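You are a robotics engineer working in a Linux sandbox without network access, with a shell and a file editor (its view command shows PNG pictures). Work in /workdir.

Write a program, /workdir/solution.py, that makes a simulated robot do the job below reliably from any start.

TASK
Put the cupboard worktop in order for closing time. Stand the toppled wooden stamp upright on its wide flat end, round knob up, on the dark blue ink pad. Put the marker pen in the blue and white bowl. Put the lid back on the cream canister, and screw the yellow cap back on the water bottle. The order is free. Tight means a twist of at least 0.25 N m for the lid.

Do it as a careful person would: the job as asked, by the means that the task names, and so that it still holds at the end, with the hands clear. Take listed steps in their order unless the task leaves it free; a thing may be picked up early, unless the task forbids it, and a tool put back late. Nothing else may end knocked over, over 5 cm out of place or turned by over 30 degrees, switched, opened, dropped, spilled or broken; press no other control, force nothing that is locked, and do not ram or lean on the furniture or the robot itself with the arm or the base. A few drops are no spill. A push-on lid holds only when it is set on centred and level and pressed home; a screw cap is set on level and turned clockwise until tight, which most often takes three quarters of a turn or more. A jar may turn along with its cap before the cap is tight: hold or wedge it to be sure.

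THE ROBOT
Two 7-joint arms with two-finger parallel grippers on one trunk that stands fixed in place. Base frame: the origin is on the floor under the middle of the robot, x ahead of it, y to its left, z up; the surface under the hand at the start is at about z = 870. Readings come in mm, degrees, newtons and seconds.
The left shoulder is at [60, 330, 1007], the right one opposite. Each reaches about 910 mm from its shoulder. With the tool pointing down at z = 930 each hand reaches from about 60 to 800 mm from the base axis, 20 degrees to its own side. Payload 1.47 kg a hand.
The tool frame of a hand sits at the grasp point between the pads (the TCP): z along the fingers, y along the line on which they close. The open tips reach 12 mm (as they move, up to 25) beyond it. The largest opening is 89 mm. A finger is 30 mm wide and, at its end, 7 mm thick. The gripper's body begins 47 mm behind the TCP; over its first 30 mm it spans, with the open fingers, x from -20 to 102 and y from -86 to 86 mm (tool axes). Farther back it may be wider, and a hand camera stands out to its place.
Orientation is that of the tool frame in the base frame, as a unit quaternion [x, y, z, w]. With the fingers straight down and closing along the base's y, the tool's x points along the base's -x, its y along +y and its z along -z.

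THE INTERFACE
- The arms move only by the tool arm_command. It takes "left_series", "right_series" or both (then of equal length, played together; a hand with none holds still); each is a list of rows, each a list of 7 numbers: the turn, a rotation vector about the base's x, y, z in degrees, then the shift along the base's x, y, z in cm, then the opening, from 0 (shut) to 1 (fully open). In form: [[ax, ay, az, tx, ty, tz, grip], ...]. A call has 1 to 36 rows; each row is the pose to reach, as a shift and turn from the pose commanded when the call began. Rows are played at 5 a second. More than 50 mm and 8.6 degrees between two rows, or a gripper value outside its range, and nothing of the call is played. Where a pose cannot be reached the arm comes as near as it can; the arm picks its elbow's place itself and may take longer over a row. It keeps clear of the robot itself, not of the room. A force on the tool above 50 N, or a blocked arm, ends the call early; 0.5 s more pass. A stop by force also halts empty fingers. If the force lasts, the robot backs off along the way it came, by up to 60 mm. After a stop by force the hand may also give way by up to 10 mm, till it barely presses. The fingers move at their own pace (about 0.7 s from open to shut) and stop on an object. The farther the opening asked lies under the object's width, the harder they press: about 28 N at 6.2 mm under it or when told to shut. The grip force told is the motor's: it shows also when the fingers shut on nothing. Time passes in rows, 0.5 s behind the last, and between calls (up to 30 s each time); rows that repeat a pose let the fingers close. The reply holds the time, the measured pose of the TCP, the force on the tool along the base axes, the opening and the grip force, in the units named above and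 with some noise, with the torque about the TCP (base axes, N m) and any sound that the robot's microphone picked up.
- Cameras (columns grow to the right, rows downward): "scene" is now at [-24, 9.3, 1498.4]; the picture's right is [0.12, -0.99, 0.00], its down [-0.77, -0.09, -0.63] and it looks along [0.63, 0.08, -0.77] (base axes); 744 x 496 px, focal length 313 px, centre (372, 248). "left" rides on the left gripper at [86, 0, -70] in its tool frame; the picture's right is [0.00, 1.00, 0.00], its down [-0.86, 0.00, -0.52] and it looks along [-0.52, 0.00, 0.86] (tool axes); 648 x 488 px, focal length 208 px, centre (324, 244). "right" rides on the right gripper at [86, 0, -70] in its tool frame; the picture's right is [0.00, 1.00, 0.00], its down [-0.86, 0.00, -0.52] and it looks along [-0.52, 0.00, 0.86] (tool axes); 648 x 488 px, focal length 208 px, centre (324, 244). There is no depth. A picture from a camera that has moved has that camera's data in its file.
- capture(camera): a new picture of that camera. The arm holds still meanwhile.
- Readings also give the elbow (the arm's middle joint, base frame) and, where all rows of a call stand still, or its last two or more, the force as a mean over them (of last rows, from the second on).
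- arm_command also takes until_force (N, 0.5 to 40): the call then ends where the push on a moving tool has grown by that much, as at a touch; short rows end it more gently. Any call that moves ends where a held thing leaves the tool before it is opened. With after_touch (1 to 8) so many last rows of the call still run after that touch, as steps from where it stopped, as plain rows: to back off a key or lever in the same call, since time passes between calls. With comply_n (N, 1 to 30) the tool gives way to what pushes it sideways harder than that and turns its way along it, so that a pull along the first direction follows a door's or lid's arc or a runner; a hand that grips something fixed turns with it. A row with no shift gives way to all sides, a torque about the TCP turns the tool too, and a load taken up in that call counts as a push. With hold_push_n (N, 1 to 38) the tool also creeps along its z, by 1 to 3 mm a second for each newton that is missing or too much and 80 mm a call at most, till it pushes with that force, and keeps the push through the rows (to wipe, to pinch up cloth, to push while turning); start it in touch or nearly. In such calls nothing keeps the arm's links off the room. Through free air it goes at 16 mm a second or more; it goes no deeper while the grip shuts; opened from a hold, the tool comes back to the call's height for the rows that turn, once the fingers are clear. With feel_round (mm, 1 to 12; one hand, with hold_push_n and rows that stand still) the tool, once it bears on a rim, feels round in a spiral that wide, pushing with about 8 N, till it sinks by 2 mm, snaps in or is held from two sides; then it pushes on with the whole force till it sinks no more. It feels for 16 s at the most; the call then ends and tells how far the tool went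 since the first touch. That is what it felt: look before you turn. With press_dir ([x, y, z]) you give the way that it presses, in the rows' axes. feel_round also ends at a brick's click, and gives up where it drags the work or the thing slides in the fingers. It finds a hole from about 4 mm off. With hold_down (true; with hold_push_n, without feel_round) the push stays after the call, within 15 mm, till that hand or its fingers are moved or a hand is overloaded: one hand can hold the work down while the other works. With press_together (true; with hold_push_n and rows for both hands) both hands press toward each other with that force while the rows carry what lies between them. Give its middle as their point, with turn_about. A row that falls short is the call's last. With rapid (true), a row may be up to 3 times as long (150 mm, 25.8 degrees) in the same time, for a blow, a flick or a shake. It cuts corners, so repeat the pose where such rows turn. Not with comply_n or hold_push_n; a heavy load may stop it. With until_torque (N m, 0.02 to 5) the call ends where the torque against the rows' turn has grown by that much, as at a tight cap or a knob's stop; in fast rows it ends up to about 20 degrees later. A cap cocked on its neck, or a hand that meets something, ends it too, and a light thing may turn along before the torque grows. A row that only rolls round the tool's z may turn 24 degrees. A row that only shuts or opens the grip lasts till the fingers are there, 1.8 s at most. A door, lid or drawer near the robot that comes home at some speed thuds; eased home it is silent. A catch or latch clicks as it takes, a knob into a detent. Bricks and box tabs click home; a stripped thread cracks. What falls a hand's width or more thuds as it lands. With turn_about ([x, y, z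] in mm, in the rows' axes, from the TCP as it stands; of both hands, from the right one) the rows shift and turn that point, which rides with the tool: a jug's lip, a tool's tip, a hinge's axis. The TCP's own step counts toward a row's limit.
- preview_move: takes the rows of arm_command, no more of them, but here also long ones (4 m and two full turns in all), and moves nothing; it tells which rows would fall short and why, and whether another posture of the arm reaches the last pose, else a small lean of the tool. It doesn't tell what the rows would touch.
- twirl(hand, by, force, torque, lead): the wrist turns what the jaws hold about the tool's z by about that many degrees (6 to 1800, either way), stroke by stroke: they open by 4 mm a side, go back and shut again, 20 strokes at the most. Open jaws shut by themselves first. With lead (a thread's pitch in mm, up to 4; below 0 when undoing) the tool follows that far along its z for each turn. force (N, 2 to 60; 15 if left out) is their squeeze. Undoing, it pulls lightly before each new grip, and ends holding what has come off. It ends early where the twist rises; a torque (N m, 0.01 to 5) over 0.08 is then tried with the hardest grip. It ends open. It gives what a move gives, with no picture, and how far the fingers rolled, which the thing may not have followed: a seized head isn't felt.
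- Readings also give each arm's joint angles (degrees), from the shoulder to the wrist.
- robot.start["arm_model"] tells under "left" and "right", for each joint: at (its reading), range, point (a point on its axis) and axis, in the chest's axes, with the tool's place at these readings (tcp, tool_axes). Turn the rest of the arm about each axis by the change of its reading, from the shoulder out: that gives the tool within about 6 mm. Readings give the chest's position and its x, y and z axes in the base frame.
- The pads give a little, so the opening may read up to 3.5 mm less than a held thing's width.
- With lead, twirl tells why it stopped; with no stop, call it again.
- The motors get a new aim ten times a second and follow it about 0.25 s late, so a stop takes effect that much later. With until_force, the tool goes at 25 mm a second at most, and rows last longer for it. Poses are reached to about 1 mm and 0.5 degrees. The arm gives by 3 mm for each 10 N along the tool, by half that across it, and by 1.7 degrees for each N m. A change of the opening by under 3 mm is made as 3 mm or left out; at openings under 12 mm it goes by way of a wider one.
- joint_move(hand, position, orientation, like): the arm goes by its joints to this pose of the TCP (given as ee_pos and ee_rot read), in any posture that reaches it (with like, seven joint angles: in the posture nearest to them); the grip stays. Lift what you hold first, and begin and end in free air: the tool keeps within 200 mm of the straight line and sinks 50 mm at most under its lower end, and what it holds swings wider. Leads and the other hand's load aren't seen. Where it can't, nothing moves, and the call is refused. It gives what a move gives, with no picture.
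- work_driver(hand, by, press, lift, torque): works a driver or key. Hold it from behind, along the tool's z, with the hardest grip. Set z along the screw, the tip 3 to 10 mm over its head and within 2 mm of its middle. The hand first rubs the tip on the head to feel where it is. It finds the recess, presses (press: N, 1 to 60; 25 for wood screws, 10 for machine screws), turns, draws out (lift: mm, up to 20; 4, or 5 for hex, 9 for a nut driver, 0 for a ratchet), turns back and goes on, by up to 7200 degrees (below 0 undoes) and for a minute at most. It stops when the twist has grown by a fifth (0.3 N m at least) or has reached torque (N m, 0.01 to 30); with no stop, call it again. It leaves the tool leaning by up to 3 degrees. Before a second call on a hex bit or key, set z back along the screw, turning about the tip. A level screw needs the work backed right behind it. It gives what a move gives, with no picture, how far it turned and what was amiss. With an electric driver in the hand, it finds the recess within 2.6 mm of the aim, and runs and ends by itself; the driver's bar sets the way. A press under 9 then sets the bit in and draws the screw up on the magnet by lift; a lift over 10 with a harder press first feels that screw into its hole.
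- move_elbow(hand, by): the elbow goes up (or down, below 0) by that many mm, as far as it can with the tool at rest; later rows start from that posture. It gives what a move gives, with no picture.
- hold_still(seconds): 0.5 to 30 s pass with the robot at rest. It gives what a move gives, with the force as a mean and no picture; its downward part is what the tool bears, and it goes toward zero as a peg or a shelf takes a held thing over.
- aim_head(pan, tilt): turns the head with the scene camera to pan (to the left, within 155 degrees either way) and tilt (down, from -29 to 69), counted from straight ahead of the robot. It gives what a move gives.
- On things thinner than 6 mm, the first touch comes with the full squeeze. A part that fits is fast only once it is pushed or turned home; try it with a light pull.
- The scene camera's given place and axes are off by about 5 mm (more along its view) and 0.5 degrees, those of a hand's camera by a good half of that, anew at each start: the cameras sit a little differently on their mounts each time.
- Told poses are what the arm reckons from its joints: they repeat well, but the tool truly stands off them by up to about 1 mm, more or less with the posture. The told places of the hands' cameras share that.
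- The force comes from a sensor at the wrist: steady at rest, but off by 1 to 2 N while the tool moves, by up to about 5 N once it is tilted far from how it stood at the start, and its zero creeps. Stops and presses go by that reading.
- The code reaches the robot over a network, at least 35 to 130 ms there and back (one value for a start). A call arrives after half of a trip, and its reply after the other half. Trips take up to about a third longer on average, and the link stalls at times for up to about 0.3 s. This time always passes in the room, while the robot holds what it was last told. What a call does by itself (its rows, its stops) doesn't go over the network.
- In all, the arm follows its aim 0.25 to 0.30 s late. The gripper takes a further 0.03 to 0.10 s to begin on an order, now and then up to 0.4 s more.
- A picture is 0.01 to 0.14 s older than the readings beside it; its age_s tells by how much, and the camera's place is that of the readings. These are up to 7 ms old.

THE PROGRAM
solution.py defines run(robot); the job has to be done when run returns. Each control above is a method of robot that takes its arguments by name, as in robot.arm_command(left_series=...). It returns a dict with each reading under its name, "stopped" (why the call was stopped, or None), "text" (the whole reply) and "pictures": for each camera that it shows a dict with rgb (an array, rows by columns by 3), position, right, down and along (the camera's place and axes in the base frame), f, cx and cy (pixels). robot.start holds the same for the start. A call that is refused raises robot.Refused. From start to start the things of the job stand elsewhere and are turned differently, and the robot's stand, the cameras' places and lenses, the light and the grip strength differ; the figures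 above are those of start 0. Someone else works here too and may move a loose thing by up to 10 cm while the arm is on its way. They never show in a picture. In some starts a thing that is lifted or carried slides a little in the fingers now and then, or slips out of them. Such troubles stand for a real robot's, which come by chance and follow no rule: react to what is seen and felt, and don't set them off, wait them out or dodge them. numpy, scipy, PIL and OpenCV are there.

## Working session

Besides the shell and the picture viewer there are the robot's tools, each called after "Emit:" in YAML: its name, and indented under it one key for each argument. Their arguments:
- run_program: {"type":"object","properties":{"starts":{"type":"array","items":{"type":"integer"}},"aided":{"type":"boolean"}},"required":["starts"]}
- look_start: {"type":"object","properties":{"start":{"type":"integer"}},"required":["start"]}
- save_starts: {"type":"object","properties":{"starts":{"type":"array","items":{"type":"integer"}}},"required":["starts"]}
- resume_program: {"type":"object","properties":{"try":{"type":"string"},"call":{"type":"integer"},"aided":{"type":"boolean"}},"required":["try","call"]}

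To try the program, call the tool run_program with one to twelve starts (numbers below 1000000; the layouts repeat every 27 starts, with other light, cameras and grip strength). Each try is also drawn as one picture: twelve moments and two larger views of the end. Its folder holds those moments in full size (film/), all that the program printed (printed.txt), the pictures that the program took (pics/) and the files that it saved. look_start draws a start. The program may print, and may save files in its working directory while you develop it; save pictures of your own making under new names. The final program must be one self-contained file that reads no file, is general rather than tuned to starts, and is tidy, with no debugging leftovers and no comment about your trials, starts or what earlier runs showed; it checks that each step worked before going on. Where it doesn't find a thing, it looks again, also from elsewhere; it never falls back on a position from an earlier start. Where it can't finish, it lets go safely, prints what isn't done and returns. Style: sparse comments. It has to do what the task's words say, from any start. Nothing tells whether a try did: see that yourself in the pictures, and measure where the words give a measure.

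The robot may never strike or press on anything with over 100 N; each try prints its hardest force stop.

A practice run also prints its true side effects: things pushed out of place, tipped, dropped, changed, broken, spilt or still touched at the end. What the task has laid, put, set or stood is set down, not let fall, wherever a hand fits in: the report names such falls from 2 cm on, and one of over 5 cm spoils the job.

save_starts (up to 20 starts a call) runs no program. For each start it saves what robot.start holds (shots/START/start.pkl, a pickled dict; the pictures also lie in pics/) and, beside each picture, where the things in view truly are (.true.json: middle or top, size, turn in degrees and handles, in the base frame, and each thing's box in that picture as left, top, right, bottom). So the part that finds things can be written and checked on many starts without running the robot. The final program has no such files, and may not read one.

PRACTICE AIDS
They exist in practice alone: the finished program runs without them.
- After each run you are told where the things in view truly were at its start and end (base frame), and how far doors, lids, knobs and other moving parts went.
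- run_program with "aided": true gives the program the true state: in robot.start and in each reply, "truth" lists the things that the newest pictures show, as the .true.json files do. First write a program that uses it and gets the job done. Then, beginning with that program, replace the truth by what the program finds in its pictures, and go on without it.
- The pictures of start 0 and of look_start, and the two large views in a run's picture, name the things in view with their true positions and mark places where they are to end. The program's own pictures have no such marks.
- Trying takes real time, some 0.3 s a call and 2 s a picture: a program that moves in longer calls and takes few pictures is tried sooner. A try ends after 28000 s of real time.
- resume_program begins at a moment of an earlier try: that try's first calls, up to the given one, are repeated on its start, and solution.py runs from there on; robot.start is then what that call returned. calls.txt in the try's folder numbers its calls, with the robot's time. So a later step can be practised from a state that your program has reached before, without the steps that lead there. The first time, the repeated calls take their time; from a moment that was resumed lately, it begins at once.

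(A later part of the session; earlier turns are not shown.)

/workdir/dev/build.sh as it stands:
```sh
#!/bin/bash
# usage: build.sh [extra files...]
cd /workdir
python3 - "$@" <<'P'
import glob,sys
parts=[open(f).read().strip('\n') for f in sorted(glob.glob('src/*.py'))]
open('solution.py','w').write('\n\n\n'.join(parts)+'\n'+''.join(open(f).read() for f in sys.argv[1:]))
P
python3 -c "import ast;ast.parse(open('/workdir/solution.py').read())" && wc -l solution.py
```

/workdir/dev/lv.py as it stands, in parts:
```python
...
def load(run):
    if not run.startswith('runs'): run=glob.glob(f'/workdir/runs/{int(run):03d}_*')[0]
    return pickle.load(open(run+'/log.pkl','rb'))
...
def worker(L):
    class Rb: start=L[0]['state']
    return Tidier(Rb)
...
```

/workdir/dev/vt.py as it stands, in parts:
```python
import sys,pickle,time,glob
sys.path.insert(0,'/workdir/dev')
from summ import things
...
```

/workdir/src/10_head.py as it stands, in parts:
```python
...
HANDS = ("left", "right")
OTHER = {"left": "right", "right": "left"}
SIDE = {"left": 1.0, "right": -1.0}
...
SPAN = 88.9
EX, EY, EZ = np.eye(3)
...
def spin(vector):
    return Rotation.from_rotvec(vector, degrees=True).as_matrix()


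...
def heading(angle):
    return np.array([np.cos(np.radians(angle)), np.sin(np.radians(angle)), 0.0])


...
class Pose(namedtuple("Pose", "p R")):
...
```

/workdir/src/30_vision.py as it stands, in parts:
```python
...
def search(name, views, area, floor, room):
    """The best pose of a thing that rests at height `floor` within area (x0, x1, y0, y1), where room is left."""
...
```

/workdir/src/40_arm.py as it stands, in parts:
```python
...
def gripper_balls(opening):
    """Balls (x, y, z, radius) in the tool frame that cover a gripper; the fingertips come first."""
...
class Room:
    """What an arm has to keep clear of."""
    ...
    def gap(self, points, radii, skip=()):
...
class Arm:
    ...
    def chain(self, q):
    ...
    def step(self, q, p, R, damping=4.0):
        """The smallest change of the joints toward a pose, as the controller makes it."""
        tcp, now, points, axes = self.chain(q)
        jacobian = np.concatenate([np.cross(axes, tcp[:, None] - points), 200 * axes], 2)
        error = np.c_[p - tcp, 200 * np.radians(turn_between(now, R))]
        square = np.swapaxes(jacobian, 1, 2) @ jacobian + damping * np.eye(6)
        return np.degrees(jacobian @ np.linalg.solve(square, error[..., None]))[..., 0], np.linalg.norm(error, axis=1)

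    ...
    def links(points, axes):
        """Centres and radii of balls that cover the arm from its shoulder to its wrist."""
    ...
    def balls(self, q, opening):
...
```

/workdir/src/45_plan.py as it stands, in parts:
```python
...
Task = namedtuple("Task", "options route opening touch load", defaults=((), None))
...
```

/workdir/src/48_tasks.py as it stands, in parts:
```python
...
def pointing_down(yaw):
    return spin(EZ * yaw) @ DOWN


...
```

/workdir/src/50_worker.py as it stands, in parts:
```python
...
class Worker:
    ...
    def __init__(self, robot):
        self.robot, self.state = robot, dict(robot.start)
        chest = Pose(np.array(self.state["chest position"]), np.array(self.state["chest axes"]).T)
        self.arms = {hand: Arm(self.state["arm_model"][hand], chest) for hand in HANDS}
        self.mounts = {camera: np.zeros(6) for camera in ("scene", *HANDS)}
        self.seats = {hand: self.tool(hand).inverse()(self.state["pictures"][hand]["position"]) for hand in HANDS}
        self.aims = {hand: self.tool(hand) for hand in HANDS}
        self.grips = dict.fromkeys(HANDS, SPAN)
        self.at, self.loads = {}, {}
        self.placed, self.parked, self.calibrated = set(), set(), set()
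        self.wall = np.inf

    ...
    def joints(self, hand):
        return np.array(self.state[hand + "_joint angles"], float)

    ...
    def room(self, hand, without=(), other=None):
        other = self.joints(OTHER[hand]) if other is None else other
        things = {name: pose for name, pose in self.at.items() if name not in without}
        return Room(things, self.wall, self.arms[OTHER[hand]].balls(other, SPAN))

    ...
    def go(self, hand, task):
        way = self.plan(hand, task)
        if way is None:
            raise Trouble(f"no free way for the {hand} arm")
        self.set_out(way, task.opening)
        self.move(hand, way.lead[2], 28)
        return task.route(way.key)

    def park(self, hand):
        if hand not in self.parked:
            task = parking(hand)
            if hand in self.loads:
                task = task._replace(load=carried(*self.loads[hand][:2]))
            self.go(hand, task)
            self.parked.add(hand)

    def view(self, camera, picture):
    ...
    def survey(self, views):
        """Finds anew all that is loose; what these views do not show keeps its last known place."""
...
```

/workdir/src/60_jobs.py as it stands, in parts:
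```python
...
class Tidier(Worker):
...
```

```bash
cd /workdir; python3 dev/lv.py runs/013_start0 t 106 130 | cut -c1-220; python3 dev/lv.py runs/013_start8 t 30 50 | cut -c1-200; python3 dev/lv.py runs/013_start8 p 42 43 45 46
```

```text
106 t   0.0 capture right  
      load [ 0.3 -0.8 18.4] [   0.4 -179.2   -2.6] pen [ 448.6 -367.7  913.9] err [ 0.6 -0.7 -0.1] lean 1.6 0
   > approach right bowl
107 t 199.7 arm_com r [447.8, -367.6, 1007.4] F[0.2, -0.3, -0.3] op16.3   
108 t 203.7 arm_com r [708.3, -241.9, 1006.7] F[-1.0, -1.1, -0.1] op16.3   
109 t   0.0 capture right  
110 t   0.0 capture scene  
111 t   0.0 capture right  
      load [ 0.5 -0.1 18.1] [  -0.1 -179.1   -2.5] pen [ 712.1 -246.7  989.6] err [ 1.1  1.3 -0.4] lean 20.3 21
      located bowl [ 704.7 -239.7  904. ] err [ 0.7 -0.7  0. ]
112 t 205.0 arm_com r [705.8, -244.1, 1007.2] F[-0.8, -0.9, -0.1] op16.3   
113 t 210.0 arm_com r [706.1, -243.8, 945.0] F[-0.8, -0.7, 0.3] op16.3 until_force=3  
114 t   0.0 capture right  
115 t 211.4 arm_com r [706.1, -243.8, 945.1] F[-0.7, -0.8, 0.5] op33.7   
116 t 213.4 arm_com r [695.6, -230.8, 1001.7] F[-0.8, -1.0, 0.2] op33.7   
117 t   0.0 capture right  
   > park left
   > park right
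118 t 215.7 arm_com r [596.2, -246.2, 1214.7] F[-0.8, -1.0, 0.2] op33.7   
119 t 219.9 joint_m r [420.3, -420.0, 1269.9] F[1.5, 0.8, 0.2] op33.7   
120 t 221.1 arm_com r [420.0, -420.2, 1270.4] F[1.3, 0.4, -0.1] op88.7   
121 t   0.0 capture scene  
122 t   0.0 capture left  
123 t   0.0 capture right  
   > stand_stamp
   > take stamp
   > approach right stamp
124 t 230.3 [cpu 5] arm_com r [250.3, 216.5, 1270.9] F[0.1, 0.1, 0.9] op52.0   
125 t   0.0 capture right  
126 t   0.0 capture scene  
127 t 233.7 arm_com r [258.6, 240.3, 1004.6] F[0.2, 0.3, 0.8] op52.0   
128 t 234.5 arm_com r [258.6, 240.3, 1004.6] F[0.2, 0.2, 0.8] op52.0   
129 t 235.3 arm_com r [258.6, 240.4, 1004.6] F[0.2, 0.2, 0.7] op52.0   
      TROUBLE approach the right hand fell short of its goal
      TROUBLE take the right hand fell short of its goal
      TROUBLE stand_stamp the right hand fell short of its goal
 30 t  63.3 arm_com r [354.2, -51.1, 1270.0] F[-0.1, -0.5, 0.3] op53.9   
 31 t   0.0 capture right  
 32 t   0.0 capture scene  
 33 t  67.0 arm_com r [353.7, -50.8, 962.2] F[-0.2, -0.2, 0.3] op53.9   
 34 t   0.0 capture right  
      located cap [353.3 -49.9 876.6] err [-0.7  0.1  0.6]
   > close_on right cap
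 35 t  68.2 arm_com r [352.9, -49.6, 962.3] F[-0.2, -0.2, 0.3] op53.9   
 36 t  69.6 arm_com r [352.4, -49.7, 927.3] F[0.0, -0.3, 0.1] op53.9   
 37 t  72.1 arm_com r [352.9, -49.8, 897.3] F[-0.2, -0.3, 0.4] op53.9 until_force=4  
 38 t  73.5 arm_com r [352.9, -49.8, 897.5] F[-0.1, -0.2, 0.3] op31.6   
 39 t  75.1 arm_com r [353.0, -49.5, 932.4] F[-0.2, -0.4, 0.3] op31.6   
 40 t   0.0 capture right  
      load [-0.   1.6 28.2] [-142.6  109.7   -0.2] cap [351.5 -49.9 910.8] err [-1.5  0.1 -1.2] lean 0.2 0
   > approach right bottle
 41 t  78.0 arm_com r [352.3, -49.3, 1153.2] F[0.0, -0.2, -0.1] op31.6   
 42 t  82.6 arm_com r [377.9, 25.3, 1153.7] F[0.0, -0.2, 0.1] op31.6   
 43 t   0.0 capture right  
 44 t   0.0 capture scene  
 45 t   0.0 capture right  
      load [-1.  -0.5 29. ] [-142.6  109.7   -0.2] cap [ 377.1   24.5 1131.3] err [-1.9 -0.5 -0.7] lean 0.1 0
 46 t   0.0 capture left  
      TROUBLE locate the bottle is not where it was
      located bottle [386.3  48.9 976.5] err [ 0.3 -4.1  0.5]
      TROUBLE approach the bottle is not where it was
      TROUBLE cap_bottle the bottle is not where it was
```

View /tmp/m.png

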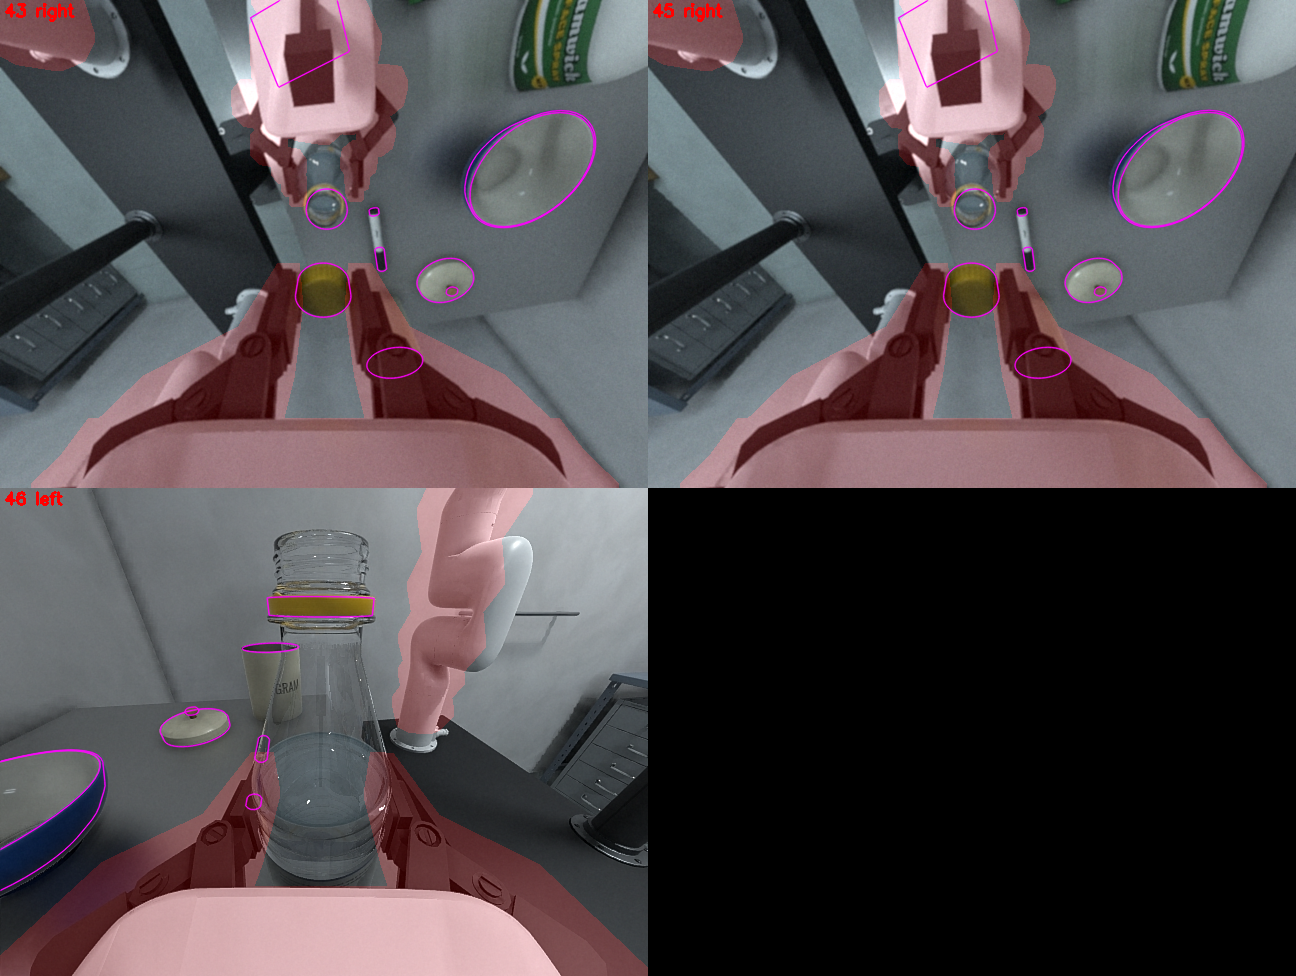

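```bash
cd /workdir; cat > /tmp/a.py <<'E'
import sys; sys.path.insert(0,'/workdir/dev')
from lv import *
L=load('runs/013_start0')
calls=[e for e in L if e['kind']=='call']
for n in (124,127,128):
    e=calls[n-1]; print(n,e['args'],e['reply']['text'][:900].replace('\n',' | '))
print(L[0]['state']['arm_model']['right']['range'])
L=load('runs/013_start8'); print(L[-1]['mounts'])
E
python3 /tmp/a.py; python3 dev/lv.py runs/013_start8 t 15 30 | cut -c1-200;  python3 dev/lv.py runs/013_start0 p 114 117 125 126
```

```text
124 {'right_series': ([-32.471081074667204, -53.89394027274454, 85.38293645210653, -16.95028482404572, 63.646962341640936, 0.053548011964903705, 0.5849268841394826], 17)} time: 230.3 | left_ee_pos: [420.3, 420.4, 1270.4] | left_ee_rot: [0.779, 0.597, -0.154, 0.116] | left_force: [-0.1, 0.3, 0.3] | left_wrist_torque: [-0.03, -0.03, 0.01] | left_opening: 88.4 | left_finger_force: 0.1 | left_joint angles: [-25.5, 5.2, -2.2, 58.9, 21.3, 129.6, 59.0] | left_elbow: [129.8, 366.0, 1293.9] | right_ee_pos: [250.3, 216.5, 1270.9] | right_ee_rot: [0.952, 0.052, 0.283, -0.105] | right_force: [0.1, 0.1, 0.9] | right_wrist_torque: [-0.03, 0.05, -0.01] | right_opening: 52.0 | right_finger_force: 0.0 | right_joint angles: [39.7, 20.0, 63.1, 60.9, -52.0, 95.1, 81.7] | right_elbow: [125.0, -215.9, 1273.9] | right joints allow a turn about the tool's z of: [90.0, -260.0] | chest position: [-0.1, 0.1, 1007.1] | chest axes: [[1.0, 0.0001, 0.0], [-0.0001, 1.0, 0.0], [0.0, 0.0, 1.0]] | head pan, tilt: [0.1, 48.1]
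127 {'right_series': ([-2.113244146848792e-16, 3.1805546814635168e-15, -1.0826882783032287e-14, 0.9873981524899506, 2.8328510176956767, -31.19962826641116, 0.5849268841394826], 15)} time: 233.7 | left_ee_pos: [420.4, 420.2, 1270.4] | left_ee_rot: [0.779, 0.597, -0.154, 0.116] | left_force: [-0.1, -0.1, 0.5] | left_wrist_torque: [0.04, -0.03, 0.01] | left_opening: 88.4 | left_finger_force: 0.1 | left_joint angles: [-25.5, 5.1, -2.2, 58.9, 21.3, 129.6, 59.0] | left_elbow: [129.8, 366.0, 1293.9] | right_ee_pos: [258.6, 240.3, 1004.6] | right_ee_rot: [0.952, 0.052, 0.283, -0.105] | right_force: [0.2, 0.3, 0.8] | right_wrist_torque: [-0.03, 0.06, -0.02] | right_opening: 52.0 | right_finger_force: 0.1 | right_joint angles: [29.6, 19.2, 56.9, 104.0, -56.4, 58.7, 104.5] | right_elbow: [145.9, -231.1, 1274.1] | right hand out of reach, approached as far as the arm can: row 13 (row 13: the arm would meet the other arm; short by 24.0 mm and 0.0 degrees) | right joints allow a turn about the tool's z of: [0.0, 0.0] | chest position: [-0.1, 0.0, 1007.1] | chest axes: [[1.0, 0.0, 0.0], [0.0, 1.0, 0.0], [0.0, 0.0, 1.0]]
128 {'right_series': ([0.1972588016915203, -0.060575355886242487, -0.09325980469850675, 0.17711332844422714, 0.4498133593366134, -4.60608025444626, 0.5849268841394826], 3)} time: 234.5 | left_ee_pos: [420.4, 420.1, 1270.4] | left_ee_rot: [0.779, 0.597, -0.154, 0.116] | left_force: [-0.1, 0.1, 0.3] | left_wrist_torque: [0.0, -0.03, 0.01] | left_opening: 88.4 | left_finger_force: 0.1 | left_joint angles: [-25.5, 5.1, -2.2, 58.9, 21.3, 129.6, 59.0] | left_elbow: [129.8, 366.0, 1293.9] | right_ee_pos: [258.6, 240.3, 1004.6] | right_ee_rot: [0.952, 0.052, 0.283, -0.105] | right_force: [0.2, 0.2, 0.8] | right_wrist_torque: [-0.02, 0.06, -0.02] | right_opening: 52.0 | right_finger_force: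 0.0 | right_joint angles: [29.5, 19.2, 56.9, 104.0, -56.4, 58.6, 104.6] | right_elbow: [145.9, -231.1, 1274.1] | right hand out of reach, approached as far as the arm can: row 1 (row 1: the arm would meet the other arm; short by 23.0 mm and 0.0 degrees) | right joints allow a turn about the tool's z of: [0.0, 0.0] | chest position: [-0.1, 0.0, 1007.1] | chest axes: [[1.0, 0.0, 0.0], [0.0, 1.0, 0.0], [0.0, 0.0, 1.0]] | hea
[[-175.0, 175.0], [-116.0, 118.0], [-175.0, 175.0], [-3.0, 181.0], [-175.0, 175.0], [-95.0, 178.0], [-175.0, 175.0]]
{'scene': array([ 0.1,  2. ,  0.5, -0.1,  0. , -0.2]), 'left': array([ 0.3,  0.4, -2. , -0.1, -0.1, -0.2]), 'right': array([-0.6, -0.9,  2.8,  0.1,  0. ,  0.1])}
 15 t  29.1 arm_com r [424.0, -135.2, 1225.0] F[0.0, -0.2, 0.2] op88.7   
 16 t   0.0 capture right  
   > park right
 17 t  30.4 arm_com r [415.9, -140.0, 1270.0] F[-0.4, -0.2, 0.2] op88.7   
 18 t  32.9 arm_com r [419.7, -420.3, 1269.5] F[0.2, 0.5, -0.1] op88.7   
       canister [ 425.1 -304.8  937.5] err [-0.9  1.2  0.5]
       bowl [645.5 -27.4 904. ] err [ 1.5 -0.4  0. ]
       lid [ 573.  -250.2  892. ] err [-1.  -0.2  0. ]
       pad [396.2 198.4 876.5] err [ 0.2 -1.6  0.5]
       roll [541.5 275.5 896. ] err [-2.5 -4.5  0. ]
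       spray [ 670.   111.5 1005. ] err [-4.  -9.5  0. ]
       cap [354.3 -50.7 876.6] err [ 0.3 -0.7  0.6]
       bottle [386.2  53.1 976.5] err [-0.8  0.1  0.5]
       stamp [423.1 262.5 886. ] err [ 0.1 -0.5  0. ]
       pen [ 447.6 -113.1  879. ] err [ 0.6 -0.1  0. ]
       {'scene': [0.1, 2.0, 0.51, -0.06, 0.01, -0.15], 'left': [0.25, 0.37, -2.02, -0.06, -0.06, -0.23], 'right': [-0.56, -0.91, 2.8, 0.06, 0.0, 0.07]}
   > cap_bottle
   > choose_capping
   > approach left bottle
 19 t  48.8 [cpu 12] joint_m l [400.8, 136.4, 1215.3] F[-0.1, -0.2, -0.2] op88.7   
 20 t  49.7 arm_com l [401.0, 136.7, 1215.3] F[-0.2, 0.0, -0.1] op88.7   
 21 t   0.0 capture left  
 22 t   0.0 capture scene  
 23 t  52.7 arm_com l [400.7, 136.9, 981.8] F[-0.2, -0.2, 0.2] op88.7   
 24 t   0.0 capture left  
      located bottle [386.4  50.6 976.5] err [-0.6 -2.4  0.5]
   > close_on left bottle
 25 t  53.9 arm_com l [401.0, 134.4, 981.8] F[0.0, -0.5, -0.1] op88.7   
 26 t  55.5 arm_com l [391.4, 79.9, 981.9] F[-0.3, -0.3, -0.2] op88.7   
 27 t  57.9 arm_com l [386.1, 50.8, 982.0] F[0.0, -0.3, 0.0] op88.7 until_force=4  
 28 t  59.9 arm_com l [386.5, 51.1, 982.2] F[0.0, 0.1, 0.0] op59.2   
 29 t   0.0 capture left  
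      located bottle [386.3  48.9 976.5] err [ 0.3 -4.1  0.5]
   > take cap
   > approach right cap
 30 t  63.3 arm_com r [354.2, -51.1, 1270.0] F[-0.1, -0.5, 0.3] op53.9   
```

View /tmp/m.png

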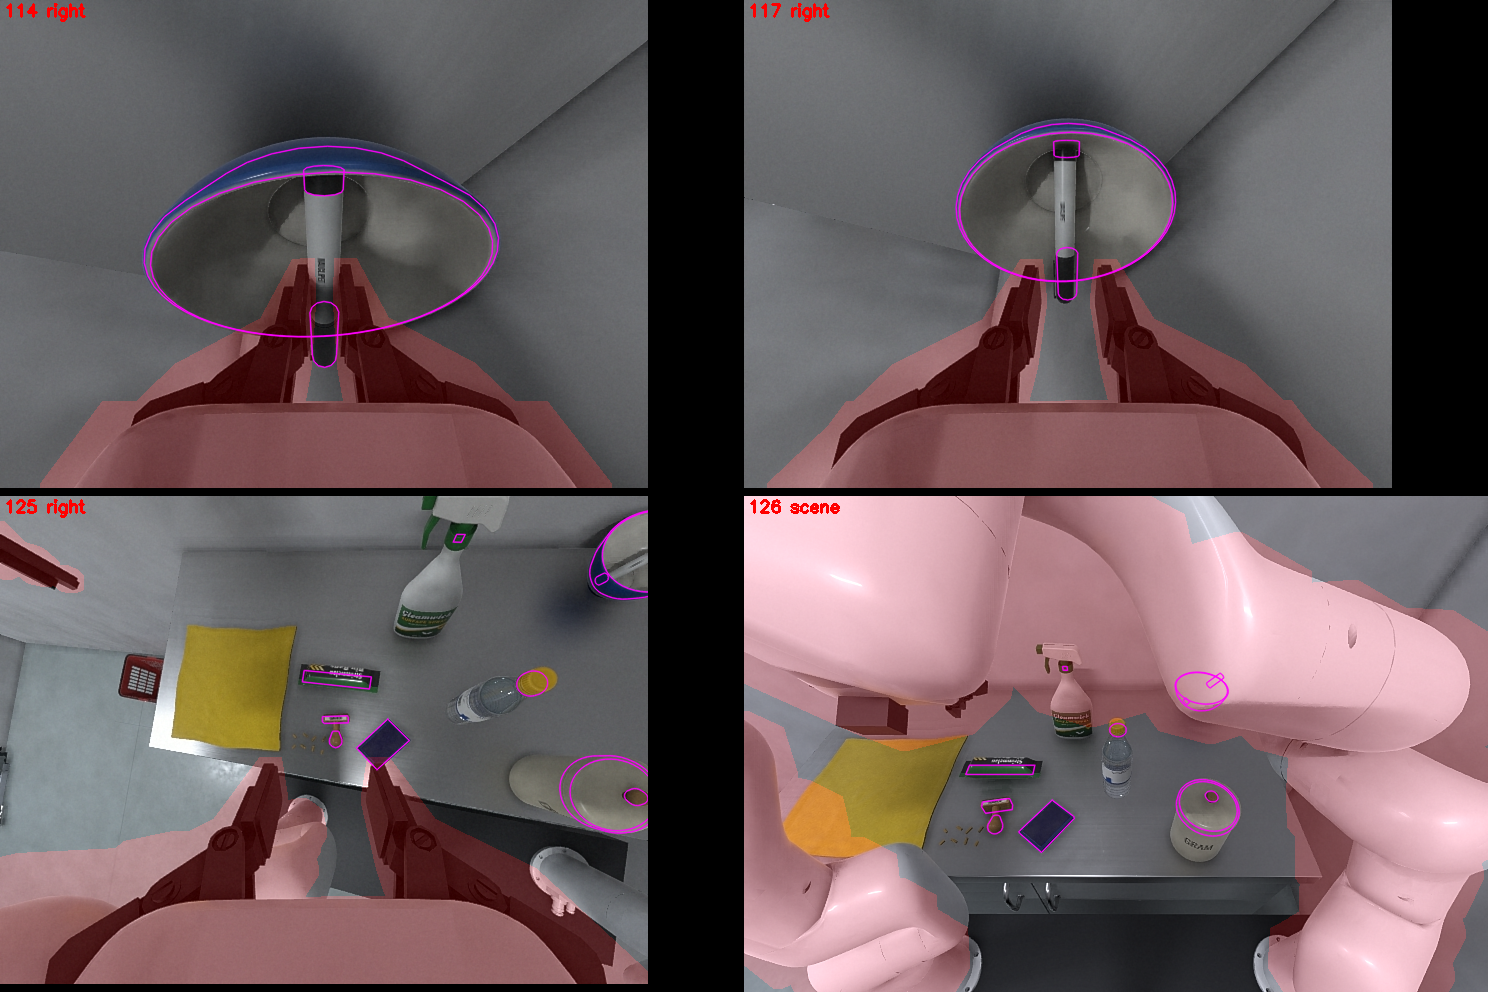

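```bash
cd /workdir; cat > /tmp/a.py <<'E'
import sys; sys.path.insert(0,'/workdir/dev')
from lv import *
L=load('runs/013_start0')
calls=[e for e in L if e['kind']=='call']
w=worker(L); w.state.update(calls[127]['state'])
a=w.arms['right'].balls(w.joints('right'),52); b=w.arms['left'].balls(w.joints('left'),88)
d=np.linalg.norm(a[:,None,:3]-b[None,:,:3],axis=2)-a[:,None,3]-b[None,:,3]
for k in np.argsort(d.ravel())[:6]:
    i,j=np.unravel_index(k,d.shape); print(round(d[i,j]),i,a[i],j,b[j])
print(len(a)); print(w.arms['left'].points)
print(calls[127]['reply'].keys())
E
python3 /tmp/a.py; grep -l preview dev/*.py; grep -rh -A3 "preview" runs/00[3-7]*/printed.txt | head -20; cat dev/x2.py | head -30
```

```text
47 22 [ 200.1  232.7 1093.8   38. ] 1 [  84.2  342.5 1107.6   75. ]
50 32 [ 179.6  206.  1126.9   43. ] 1 [  84.2  342.5 1107.6   75. ]
50 20 [ 209.1  282.3 1076.8   17. ] 1 [  84.2  342.5 1107.6   75. ]
52 34 [ 131.1  185.  1202.2   48. ] 2 [ 108.6  354.9 1208.1   72. ]
52 33 [ 155.9  195.7 1163.7   46. ] 1 [  84.2  342.5 1107.6   75. ]
54 33 [ 155.9  195.7 1163.7   46. ] 2 [ 108.6  354.9 1208.1   72. ]
37
[[  59.8  330.  1007.1]
 [  59.8  330.  1007.1]
 [  14.5  365.4 1294.4]
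 [  56.   335.  1304.7]
 [ 317.2  143.9 1440.9]
 [ 317.2  143.9 1440.9]
 [ 378.6   99.  1343.9]]
dict_keys(['stopped', 'text', 'time', 'left_ee_pos', 'left_ee_rot', 'left_force', 'left_wrist_torque', 'left_opening', 'left_finger_force', 'left_joint angles', 'left_elbow', 'right_ee_pos', 'right_ee_rot', 'right_force', 'right_wrist_torque', 'right_opening', 'right_finger_force', 'right_joint angles', 'right_elbow', 'right hand out of reach, approached as far as the arm can', "right joints allow a turn about the tool's z of", 'chest position', 'chest axes', 'head pan, tilt', 'truth'])
dev/e1.py

def _real_run(robot):
    w=Tidier(robot); w.get_ready()
    def views(h,name,zs,yaws,aside=20):
        for i,yaw in enumerate(yaws):
            def route(k):
                R=pointing_down(yaw+k); return [Pose(at_height(w.at[name].p,TOP+zs[i%len(zs)])-aside*R[:,0],R)]
            try: w.go(h,Task([(abs(k)/5,k) for k in (0,20,-20,40,-40)],route,SPAN)); w.look(h)
            except Trouble as t: print(name,yaw,t)
    views('right','canister',(200,240),(180,270,90,135),40)
    views('right','lid',(115,85),(180,270,90,135),0)
    views('right','pen',(90,),(180,270,90),0)
    views('right','cap',(95,60),(180,270,90),0)
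    views('right','bottle',(280,260),(180,270,90),25)
    w.park('right')
    views('left','bottle',(280,260),(180,270,90),25)
    views('left','cap',(95,60),(180,270,90),0)
    views('left','pad',(100,),(180,90),0)
    views('left','stamp',(100,),(180,270,90),0)
    for way in (-90,-110,-40,-10):
        try:
            r=w.go('left',holding_bottle(w.at,way,0*EZ)); w.look('left'); w.move('left',backed(r[1],10),15); w.look('left'); w.move('left',r[0],15); break
        except Trouble as t: print(way,t)
    w.park('left')
```

```bash
cd /workdir; cat > dev/x3.py <<'E'

def _real_run(robot):
    w=Tidier(robot); w.survey([w.view(*i) for i in robot.start["pictures"].items()])
    for h in HANDS: w.park(h)
    rng=np.random.default_rng(1); data=[]
    def probe(h,n):
        here=w.aims[h]; ob=w.arms[OTHER[h]].balls(w.joints(OTHER[h]),SPAN); own=w.arms[h].points[0]
        for i in range(n):
            u=rng.random()
            if u<0.65: target=ob[rng.choice([0,1,2,3,4,5,6,7,8,9,25,28,29,30,31,32,33,34,35,36]),:3]+rng.normal(0,70,3)
            elif u<0.85: target=own+rng.normal(0,60,3)*[1,1,1]+[40,0,-40]
            else: target=np.array([-50,0,rng.uniform(900,1400)])+rng.normal(0,40,3)
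            target[2]=max(target[2],890)
            lean=heading(rng.uniform(0,360))*rng.uniform(0,50)+EZ*rng.uniform(-60,60)
            shift=target-here.p
            rows=[[*(lean*min(1,2*t)),*(shift*t/10),w.grips[h]/SPAN] for t in np.arange(1,37)/36]
            rows=[[float(x) for x in r] for r in rows]
            try: r=robot.preview_move(**{h+"_series":rows})
            except robot.Refused as e: print(e); continue
            data.append(dict(h=h,rows=rows,here=(here.p,here.R),q=w.joints(h),oq=w.joints(OTHER[h]),op=w.grips[h],oop=w.grips[OTHER[h]],reply={k:v for k,v in r.items() if k not in('pictures','truth')}))
    def hover(h,p,R):
        try: w.go(h,Task([(0,0)],lambda k:[Pose(np.array(p,float),R)],50)); return True
        except Trouble as t: print(t)
    for h in ('right','left'):
        s=SIDE[h]
        for yaw in (0,90,180):
            if hover(h,(400,20*s,1220),pointing_down(yaw)): probe(h,22)
        w.park(h)
    for way in (-60,-110):
        if hover('left',(450,80,1220),np.c_[EZ,heading(way-90),heading(way)]):
            for yaw in (0,180):
                if hover('right',(450,-230,1300),pointing_down(yaw)): probe('right',25)
            w.park('right')
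    _pk.dump(data,open('prev.pkl','wb')); print(len(data)); print(data[0]['reply']); print(data[1]['reply'])
E
dev/build.sh dev/log.py dev/x3.py
```

```text
1421 solution.py
```

Emit:
run_program:
  starts: [0]

```text
start 0: the program ran to its end; ended at 105 s after 268 calls; force stops 0; side effects: none; picture: runs/014_start0/film.png
truly, at the start (base frame, mm): rubber stamp middle [319.0, 265.0, 886.0], turned 100.0 degrees; ink pad middle [305.0, 153.0, 876.0], turned -38.0 degrees; water bottle middle [404.0, 1.0, 976.0], turned 59.0 degrees; canister middle [277.0, -162.0, 937.0], turned -107.0 degrees; marker pen middle [448.0, -368.0, 879.0], turned 174.0 degrees; cereal bowl middle [704.0, -239.0, 904.0], turned -23.0 degrees; spray bottle trigger middle [588.0, 157.0, 1095.0], turned to -0.0 degrees (shut 0.0, open 20.0); spray bottle middle [588.0, 121.0, 1005.0], turned -90.0 degrees; roll of bin bags middle [444.0, 280.0, 896.0], turned 90.0 degrees; lid middle [268.0, -50.0, 876.0], turned 90.0 degrees; lid middle [488.0, -250.0, 892.0], turned 90.0 degrees; sev crumb middle [296.0, 294.0, 872.0], turned 157.0 degrees; sev crumb middle [264.0, 294.0, 872.0], turned 168.0 degrees; sev crumb middle [293.0, 320.0, 872.0], turned 149.0 degrees; sev crumb middle [269.0, 318.0, 872.0], turned 180.0 degrees; sev crumb middle [298.0, 342.0, 872.0], turned -117.0 degrees
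truly, at the end (base frame, mm): rubber stamp middle [319.0, 265.0, 886.0], turned 100.0 degrees; ink pad middle [305.0, 153.0, 876.0], turned -38.0 degrees; water bottle middle [404.0, 1.0, 976.0], turned 59.0 degrees; canister middle [277.0, -162.0, 937.0], turned -107.0 degrees; marker pen middle [448.0, -368.0, 879.0], turned 174.0 degrees; cereal bowl middle [704.0, -239.0, 904.0], turned -23.0 degrees; spray bottle trigger middle [588.0, 157.0, 1095.0], turned to -0.0 degrees (shut 0.0, open 20.0); spray bottle middle [588.0, 121.0, 1005.0], turned -90.0 degrees; roll of bin bags middle [444.0, 280.0, 896.0], turned 90.0 degrees; lid middle [268.0, -50.0, 876.0], turned 90.0 degrees; lid middle [488.0, -250.0, 892.0], turned 90.0 degrees; sev crumb middle [296.0, 294.0, 872.0], turned 157.0 degrees; sev crumb middle [264.0, 294.0, 872.0], turned 168.0 degrees
truly, parts that move: spray bottle trigger turns from 0 (shut) to 20 (open) degrees: -0 at the start, -0 to -0 on the way, -0 at the end
232
{'stopped': None, 'text': 'right hand would fall short: row 3, 4, 5, 6, 7, 8, 9, 10, 11, 12, 13, 14, 15, 16, 17, 18, 19, 20, 21, 22, 23, 24, 25, 26, 27, 28, 29, 30, 31, 32, 33, 34, 35, 36 (row 3: the arm is stretched; short by 5.0 mm and 1.0 degrees; no clear posture reaches the last pose from here)', 'right hand would fall short': 'row 3, 4, 5, 6, 7, 8, 9, 10, 11, 12, 13, 14, 15, 16, 17, 18, 19, 20, 21, 22, 23, 24, 25, 26, 27, 28, 29, 30, 31, 32, 33, 34, 35, 36 (row 3: the arm is stretched; short by 5.0 mm and 1.0 degrees; no clear posture reaches the last pose from here)'}
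{'stopped': None, 'text': 'right hand would fall short: row 26, 27, 28, 29, 30, 31, 32, 33, 34, 35, 36 (row 26: the arm would meet the other arm; short by 9.0 mm and 0.0 degrees; no clear posture reaches the last pose from here)', 'right hand would fall short': 'row 26, 27, 28, 29, 30, 31, 32, 33, 34, 35, 36 (row 26: the arm would meet the other arm; short by 9.0 mm and 0.0 degrees; no clear posture reaches the last pose from here)'}
```

```bash
cd /workdir; cat > dev/pv.py <<'E'
import sys,re; sys.path.insert(0,'/workdir/dev')
from lv import *
import collections
L=load('runs/014_start0'); w=worker(L); D=pickle.load(open('/workdir/runs/014_start0/prev.pkl','rb'))
print(collections.Counter((re.search(r'\(row \d+: ([^;]*)',d['reply']['text']) or [0,d['reply']['text']])[1] for d in D))
REC=[]
for d in D:
    m=re.search(r'\(row (\d+): ([^;]*); short by ([\d.]+)',d['reply']['text'])
    k=int(m[1]) if m else 37; why=m[2] if m else 'ok'
    arm=w.arms[d['h']]; q=d['q'][None].copy(); qs=[]
    for r in d['rows'][:k]:
        r=np.array(r); p=d['here'][0]+10*r[3:6]; R=spin(r[:3])@d['here'][1]
        for _ in range(4): q+=arm.step(q,p[None],R[None])[0]
        qs.append(q[0].copy())
    REC.append((d,why,qs))
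if __name__=='__main__':
  for d,why,qs in REC:
    if 'meet' not in why or len(qs)<2: continue
    arm=w.arms[d['h']]; b=w.arms[OTHER[d['h']]].balls(d['oq'],d['oop']); o=[]
    for q in qs[-2:]:
        a=arm.balls(q,d['op']); g=np.linalg.norm(a[:,None,:3]-b[None,:,:3],axis=2)-a[:,None,3]-b[None,:,3]
        if 'other' not in why:
            g=np.linalg.norm(a[7:35,None,:3]-a[None,[0,1,2,35,36],:3],axis=2)-a[7:35,None,3]-a[None,[0,1,2,35,36],3]
        i,j=np.unravel_index(g.argmin(),g.shape); o.append(f'{g.min():4.0f} ({i},{j})')
    print(d['h'][0],why[18:],*o,end=' | ')
E
python3 dev/pv.py | fold -w 220
```

```text
Counter({'the arm is stretched': 99, "the arm would meet the robot's body": 61, 'the arm would meet the other arm': 39, 'every row is in reach': 30, 'joint 7 at its end (1 is at the shoulder)': 1, 'joint 2 at its end (1 
is at the shoulder)': 1, 'joint 1, 2 at its end (1 is at the shoulder)': 1})
r  the other arm    7 (30,1)   -3 (30,1) | r  the other arm   46 (27,1)   36 (27,1) | r  the robot's body  189 (0,2)  190 (0,2) | r  the other arm    5 (34,3)   -2 (34,3) | r  the robot's body  -10 (15,0)  -24 (15,0) | r
  the other arm   31 (26,0)   17 (27,0) | r  the robot's body   -5 (5,0)  -17 (5,0) | r  the other arm   60 (30,1)   50 (30,0) | r  the robot's body  -10 (5,0)  -23 (5,0) | r  the other arm  -23 (30,1)  -32 (30,1) | r  t
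he robot's body  -12 (23,0)  -23 (23,0) | r  the other arm   17 (34,3)    3 (34,3) | r  the robot's body   -9 (12,0)  -23 (12,0) | r  the other arm   45 (27,1)   27 (27,1) | r  the robot's body    2 (16,0)  -11 (16,0) | 
r  the robot's body   -0 (5,0)  -12 (5,0) | r  the other arm   12 (34,2)    4 (34,2) | r  the robot's body    5 (5,0)   -6 (5,0) | r  the robot's body  -15 (20,0)  -28 (20,0) | r  the robot's body  196 (23,2)  201 (23,2)
 | r  the robot's body  -10 (19,0)  -22 (19,0) | r  the robot's body  143 (0,2)  144 (0,2) | r  the other arm   33 (22,3)   21 (22,3) | r  the other arm   43 (20,1)   27 (20,1) | r  the robot's body    5 (22,0)   -7 (22,
0) | r  the robot's body   -8 (6,0)  -23 (6,0) | r  the robot's body    1 (16,0)  -10 (16,0) | r  the other arm   39 (34,2)   24 (34,2) | r  the other arm   30 (22,2)   16 (22,2) | r  the other arm  -31 (34,2)  -39 (34,2
) | r  the other arm   13 (20,1)    5 (20,1) | r  the robot's body   11 (15,0)   -2 (15,0) | r  the robot's body  107 (23,0)  108 (23,0) | l  the robot's body  -20 (23,0)  -27 (23,0) | l  the robot's body   -9 (23,0)  -2
3 (23,0) | l  the robot's body  -22 (23,0)  -33 (23,0) | l  the robot's body   -8 (23,0)  -16 (23,0) | l  the robot's body  207 (0,2)  209 (0,2) | l  the other arm   24 (34,2)   19 (34,2) | l  the robot's body    2 (20,0
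)  -10 (20,0) | l  the robot's body    3 (3,0)  -11 (3,0) | l  the robot's body  -11 (20,0)  -23 (20,0) | l  the robot's body  172 (0,2)  174 (0,2) | l  the robot's body  141 (0,2)  140 (0,2) | l  the robot's body   -4 (
19,0)  -19 (19,0) | l  the robot's body   -8 (20,0)  -19 (20,0) | l  the robot's body   -5 (17,0)  -17 (19,0) | l  the robot's body  -15 (3,0)  -25 (3,0) | l  the robot's body   -7 (9,0)  -17 (9,0) | l  the robot's body 
 140 (0,2)  140 (0,2) | l  the other arm   41 (34,3)   22 (34,3) | l  the robot's body    1 (16,0)  -15 (16,0) | l  the robot's body  154 (0,2)  153 (0,2) | l  the robot's body  -18 (12,0)  -31 (12,0) | l  the robot's bo
dy  -10 (12,0)  -19 (12,0) | l  the other arm  -10 (34,2)  -20 (34,2) | l  the other arm    7 (29,3)   -6 (29,3) | r  the robot's body   -4 (5,0)  -10 (5,0) | r  the other arm  -23 (32,26)  -44 (32,26) | r  the robot's b
ody  -32 (23,0)  -41 (23,0) | r  the other arm   12 (27,0)   15 (27,0) | r  the robot's body   -8 (5,0)  -20 (5,0) | r  the robot's body  -22 (23,0)  -25 (23,0) | r  the robot's body  -14 (5,0)  -25 (5,0) | r  the robot'
s body  -21 (23,0)  -30 (23,0) | r  the robot's body   -5 (5,0)  -19 (5,0) | r  the other arm  -49 (28,29)  -47 (28,29) | r  the other arm  -16 (30,8)  -21 (30,8) | r  the other arm   -4 (29,8)  -23 (29,8) | r  the robot
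's body   -8 (9,0)  -17 (9,0) | r  the robot's body    1 (22,0)   -8 (22,0) | r  the other arm   14 (12,5)   -4 (13,1) | r  the robot's body  148 (6,2)  151 (6,2) | r  the other arm  -11 (30,29)  -21 (30,32) | r  the rob
ot's body   -6 (8,0)  -16 (8,0) | r  the other arm   -3 (30,32)   -4 (22,8) | r  the other arm   -5 (20,8)  -16 (20,8) | r  the robot's body   22 (22,0)    9 (22,0) | r  the other arm  -47 (17,32)  -40 (17,32) | r  the o
ther arm   -3 (12,0)  -17 (12,0) | r  the robot's body  170 (19,2)  172 (19,2) | r  the robot's body  216 (0,2)  217 (0,2) | r  the robot's body   -3 (5,0)  -15 (5,0) | r  the robot's body   -3 (20,0)  -14 (20,0) | r  th
e other arm   -8 (26,0)  -29 (26,0) | r  the robot's body  -19 (8,0)  -25 (8,0) | r  the robot's body   -8 (8,0)  -22 (8,0) | r  the robot's body  155 (0,2)  156 (0,2) | r  the other arm    8 (15,0)   -8 (15,0) | r  the 
robot's body   -4 (5,0)  -10 (23,0) | r  the other arm    4 (15,0)  -11 (13,1) | r  the robot's body  -11 (12,0)  -24 (12,0) | r  the robot's body   15 (22,0)    2 (22,0) | r  the other arm  -38 (30,32)  -36 (30,32) | r 
 the other arm    3 (19,1)  -17 (19,1) | r  the other arm  -21 (19,2)  -43 (20,2) | r  the other arm   -7 (18,0)  -28 (18,0) | r  the robot's body  -10 (3,0)  -19 (3,0) | r  the other arm   -4 (22,0)  -23 (22,0) | r  the
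 other arm  -42 (18,32)  -42 (18,32) | 
```

```bash
cd /workdir; python3 - <<'E'
p='/workdir/src/50_worker.py'; s=open(p).read()
s=s.replace('''        return Room(things, self.wall, self.arms[OTHER[hand]].balls(other, SPAN))''','''        balls = self.arms[OTHER[hand]].balls(other, SPAN)
        balls[:4, 3] += 50  # The controller keeps this far from the other upper arm.
        return Room(things, self.wall, balls)''')
open(p,'w').write(s)
E
cat > /tmp/a.py <<'E'
import sys; sys.path.insert(0,'/workdir/dev')
from pv import *
res=collections.defaultdict(list); ok=[]
for d,why,qs in REC:
    if len(qs)<2: continue
    h=d['h']; arm=w.arms[h]; room=w.room(h,other=d['oq']); task=Task([],None,d['op'])
    import types
    q=np.array(qs)
    tcp,R,points,axes=arm.chain(q); centres,radii=arm.links(points,axes)
    hand = tcp[:, None] + np.array([(0, 0, -20), (0, 0, -110), (86, 0, -70), (0, 0, -210)]) @ np.swapaxes(R, 1, 2)
    own = np.concatenate([centres[:, :3], centres[:, :1] - EZ * 110], 1)
    folded = np.linalg.norm(np.concatenate([hand, centres[:, -2:]], 1)[:, :, None] - own[:, None], axis=3).min((1,2))-120
    balls=gripper_balls(d['op']); pts=tcp[:,None]+balls[:,:3]@np.swapaxes(R,1,2)
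    g=np.minimum(room.gap(pts,balls[:,3]).min(1),room.gap(centres[:,3:],radii[3:]).min(1)-6)
    if 'meet' in why: res[why].append((round(min(g[-2],folded[-2])),round(g[-2]),round(folded[-2]),*np.round(tcp[-2]).astype(int).tolist()))
for k,v in res.items(): print(k,sorted(v,reverse=True)[:16])
E
python3 /tmp/a.py | fold -w 220
```

```text
Counter({'the arm is stretched': 99, "the arm would meet the robot's body": 61, 'the arm would meet the other arm': 39, 'every row is in reach': 30, 'joint 7 at its end (1 is at the shoulder)': 1, 'joint 2 at its end (1 
is at the shoulder)': 1, 'joint 1, 2 at its end (1 is at the shoulder)': 1})
the arm would meet the other arm [(2, 2, 223, 238, 170, 1035), (-11, -11, 213, 271, 102, 1132), (-12, -12, 255, 245, 134, 1085), (-12, -12, 251, 170, 169, 1009), (-13, -13, 265, 189, 184, 1055), (-13, -13, 259, 222, 171,
 1095), (-15, -15, 276, 164, 154, 1064), (-17, -17, 276, 209, -123, 1115), (-19, -19, 283, 188, 197, 1009), (-19, -19, 273, 328, 169, 1166), (-25, -25, 301, 174, 214, 1167), (-27, -27, 269, 159, 191, 972), (-28, -28, 284
, 155, 216, 1103), (-34, -34, 253, 276, -164, 1030), (-41, -41, 210, 267, 109, 1110), (-44, -44, 263, 302, 66, 1116)]
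the arm would meet the robot's body [(31, 79, 31, 165, 214, 1029), (20, 79, 20, 213, -313, 1002), (18, 128, 18, 179, 259, 1014), (14, 166, 14, 171, -265, 945), (12, 143, 12, 201, -242, 1024), (11, 136, 11, 165, -232, 103
8), (11, 107, 11, 162, -249, 948), (9, 9, 211, 156, 173, 1037), (8, 120, 8, 191, -342, 1045), (8, 107, 8, 176, -280, 1023), (7, 187, 7, 181, 314, 955), (6, 213, 6, 167, 265, 936), (6, 143, 6, 164, -281, 1041), (6, 121, 6
, 113, -286, 1098), (5, 111, 5, 175, -288, 1009), (1, 146, 1, 90, -249, 1080)]
```

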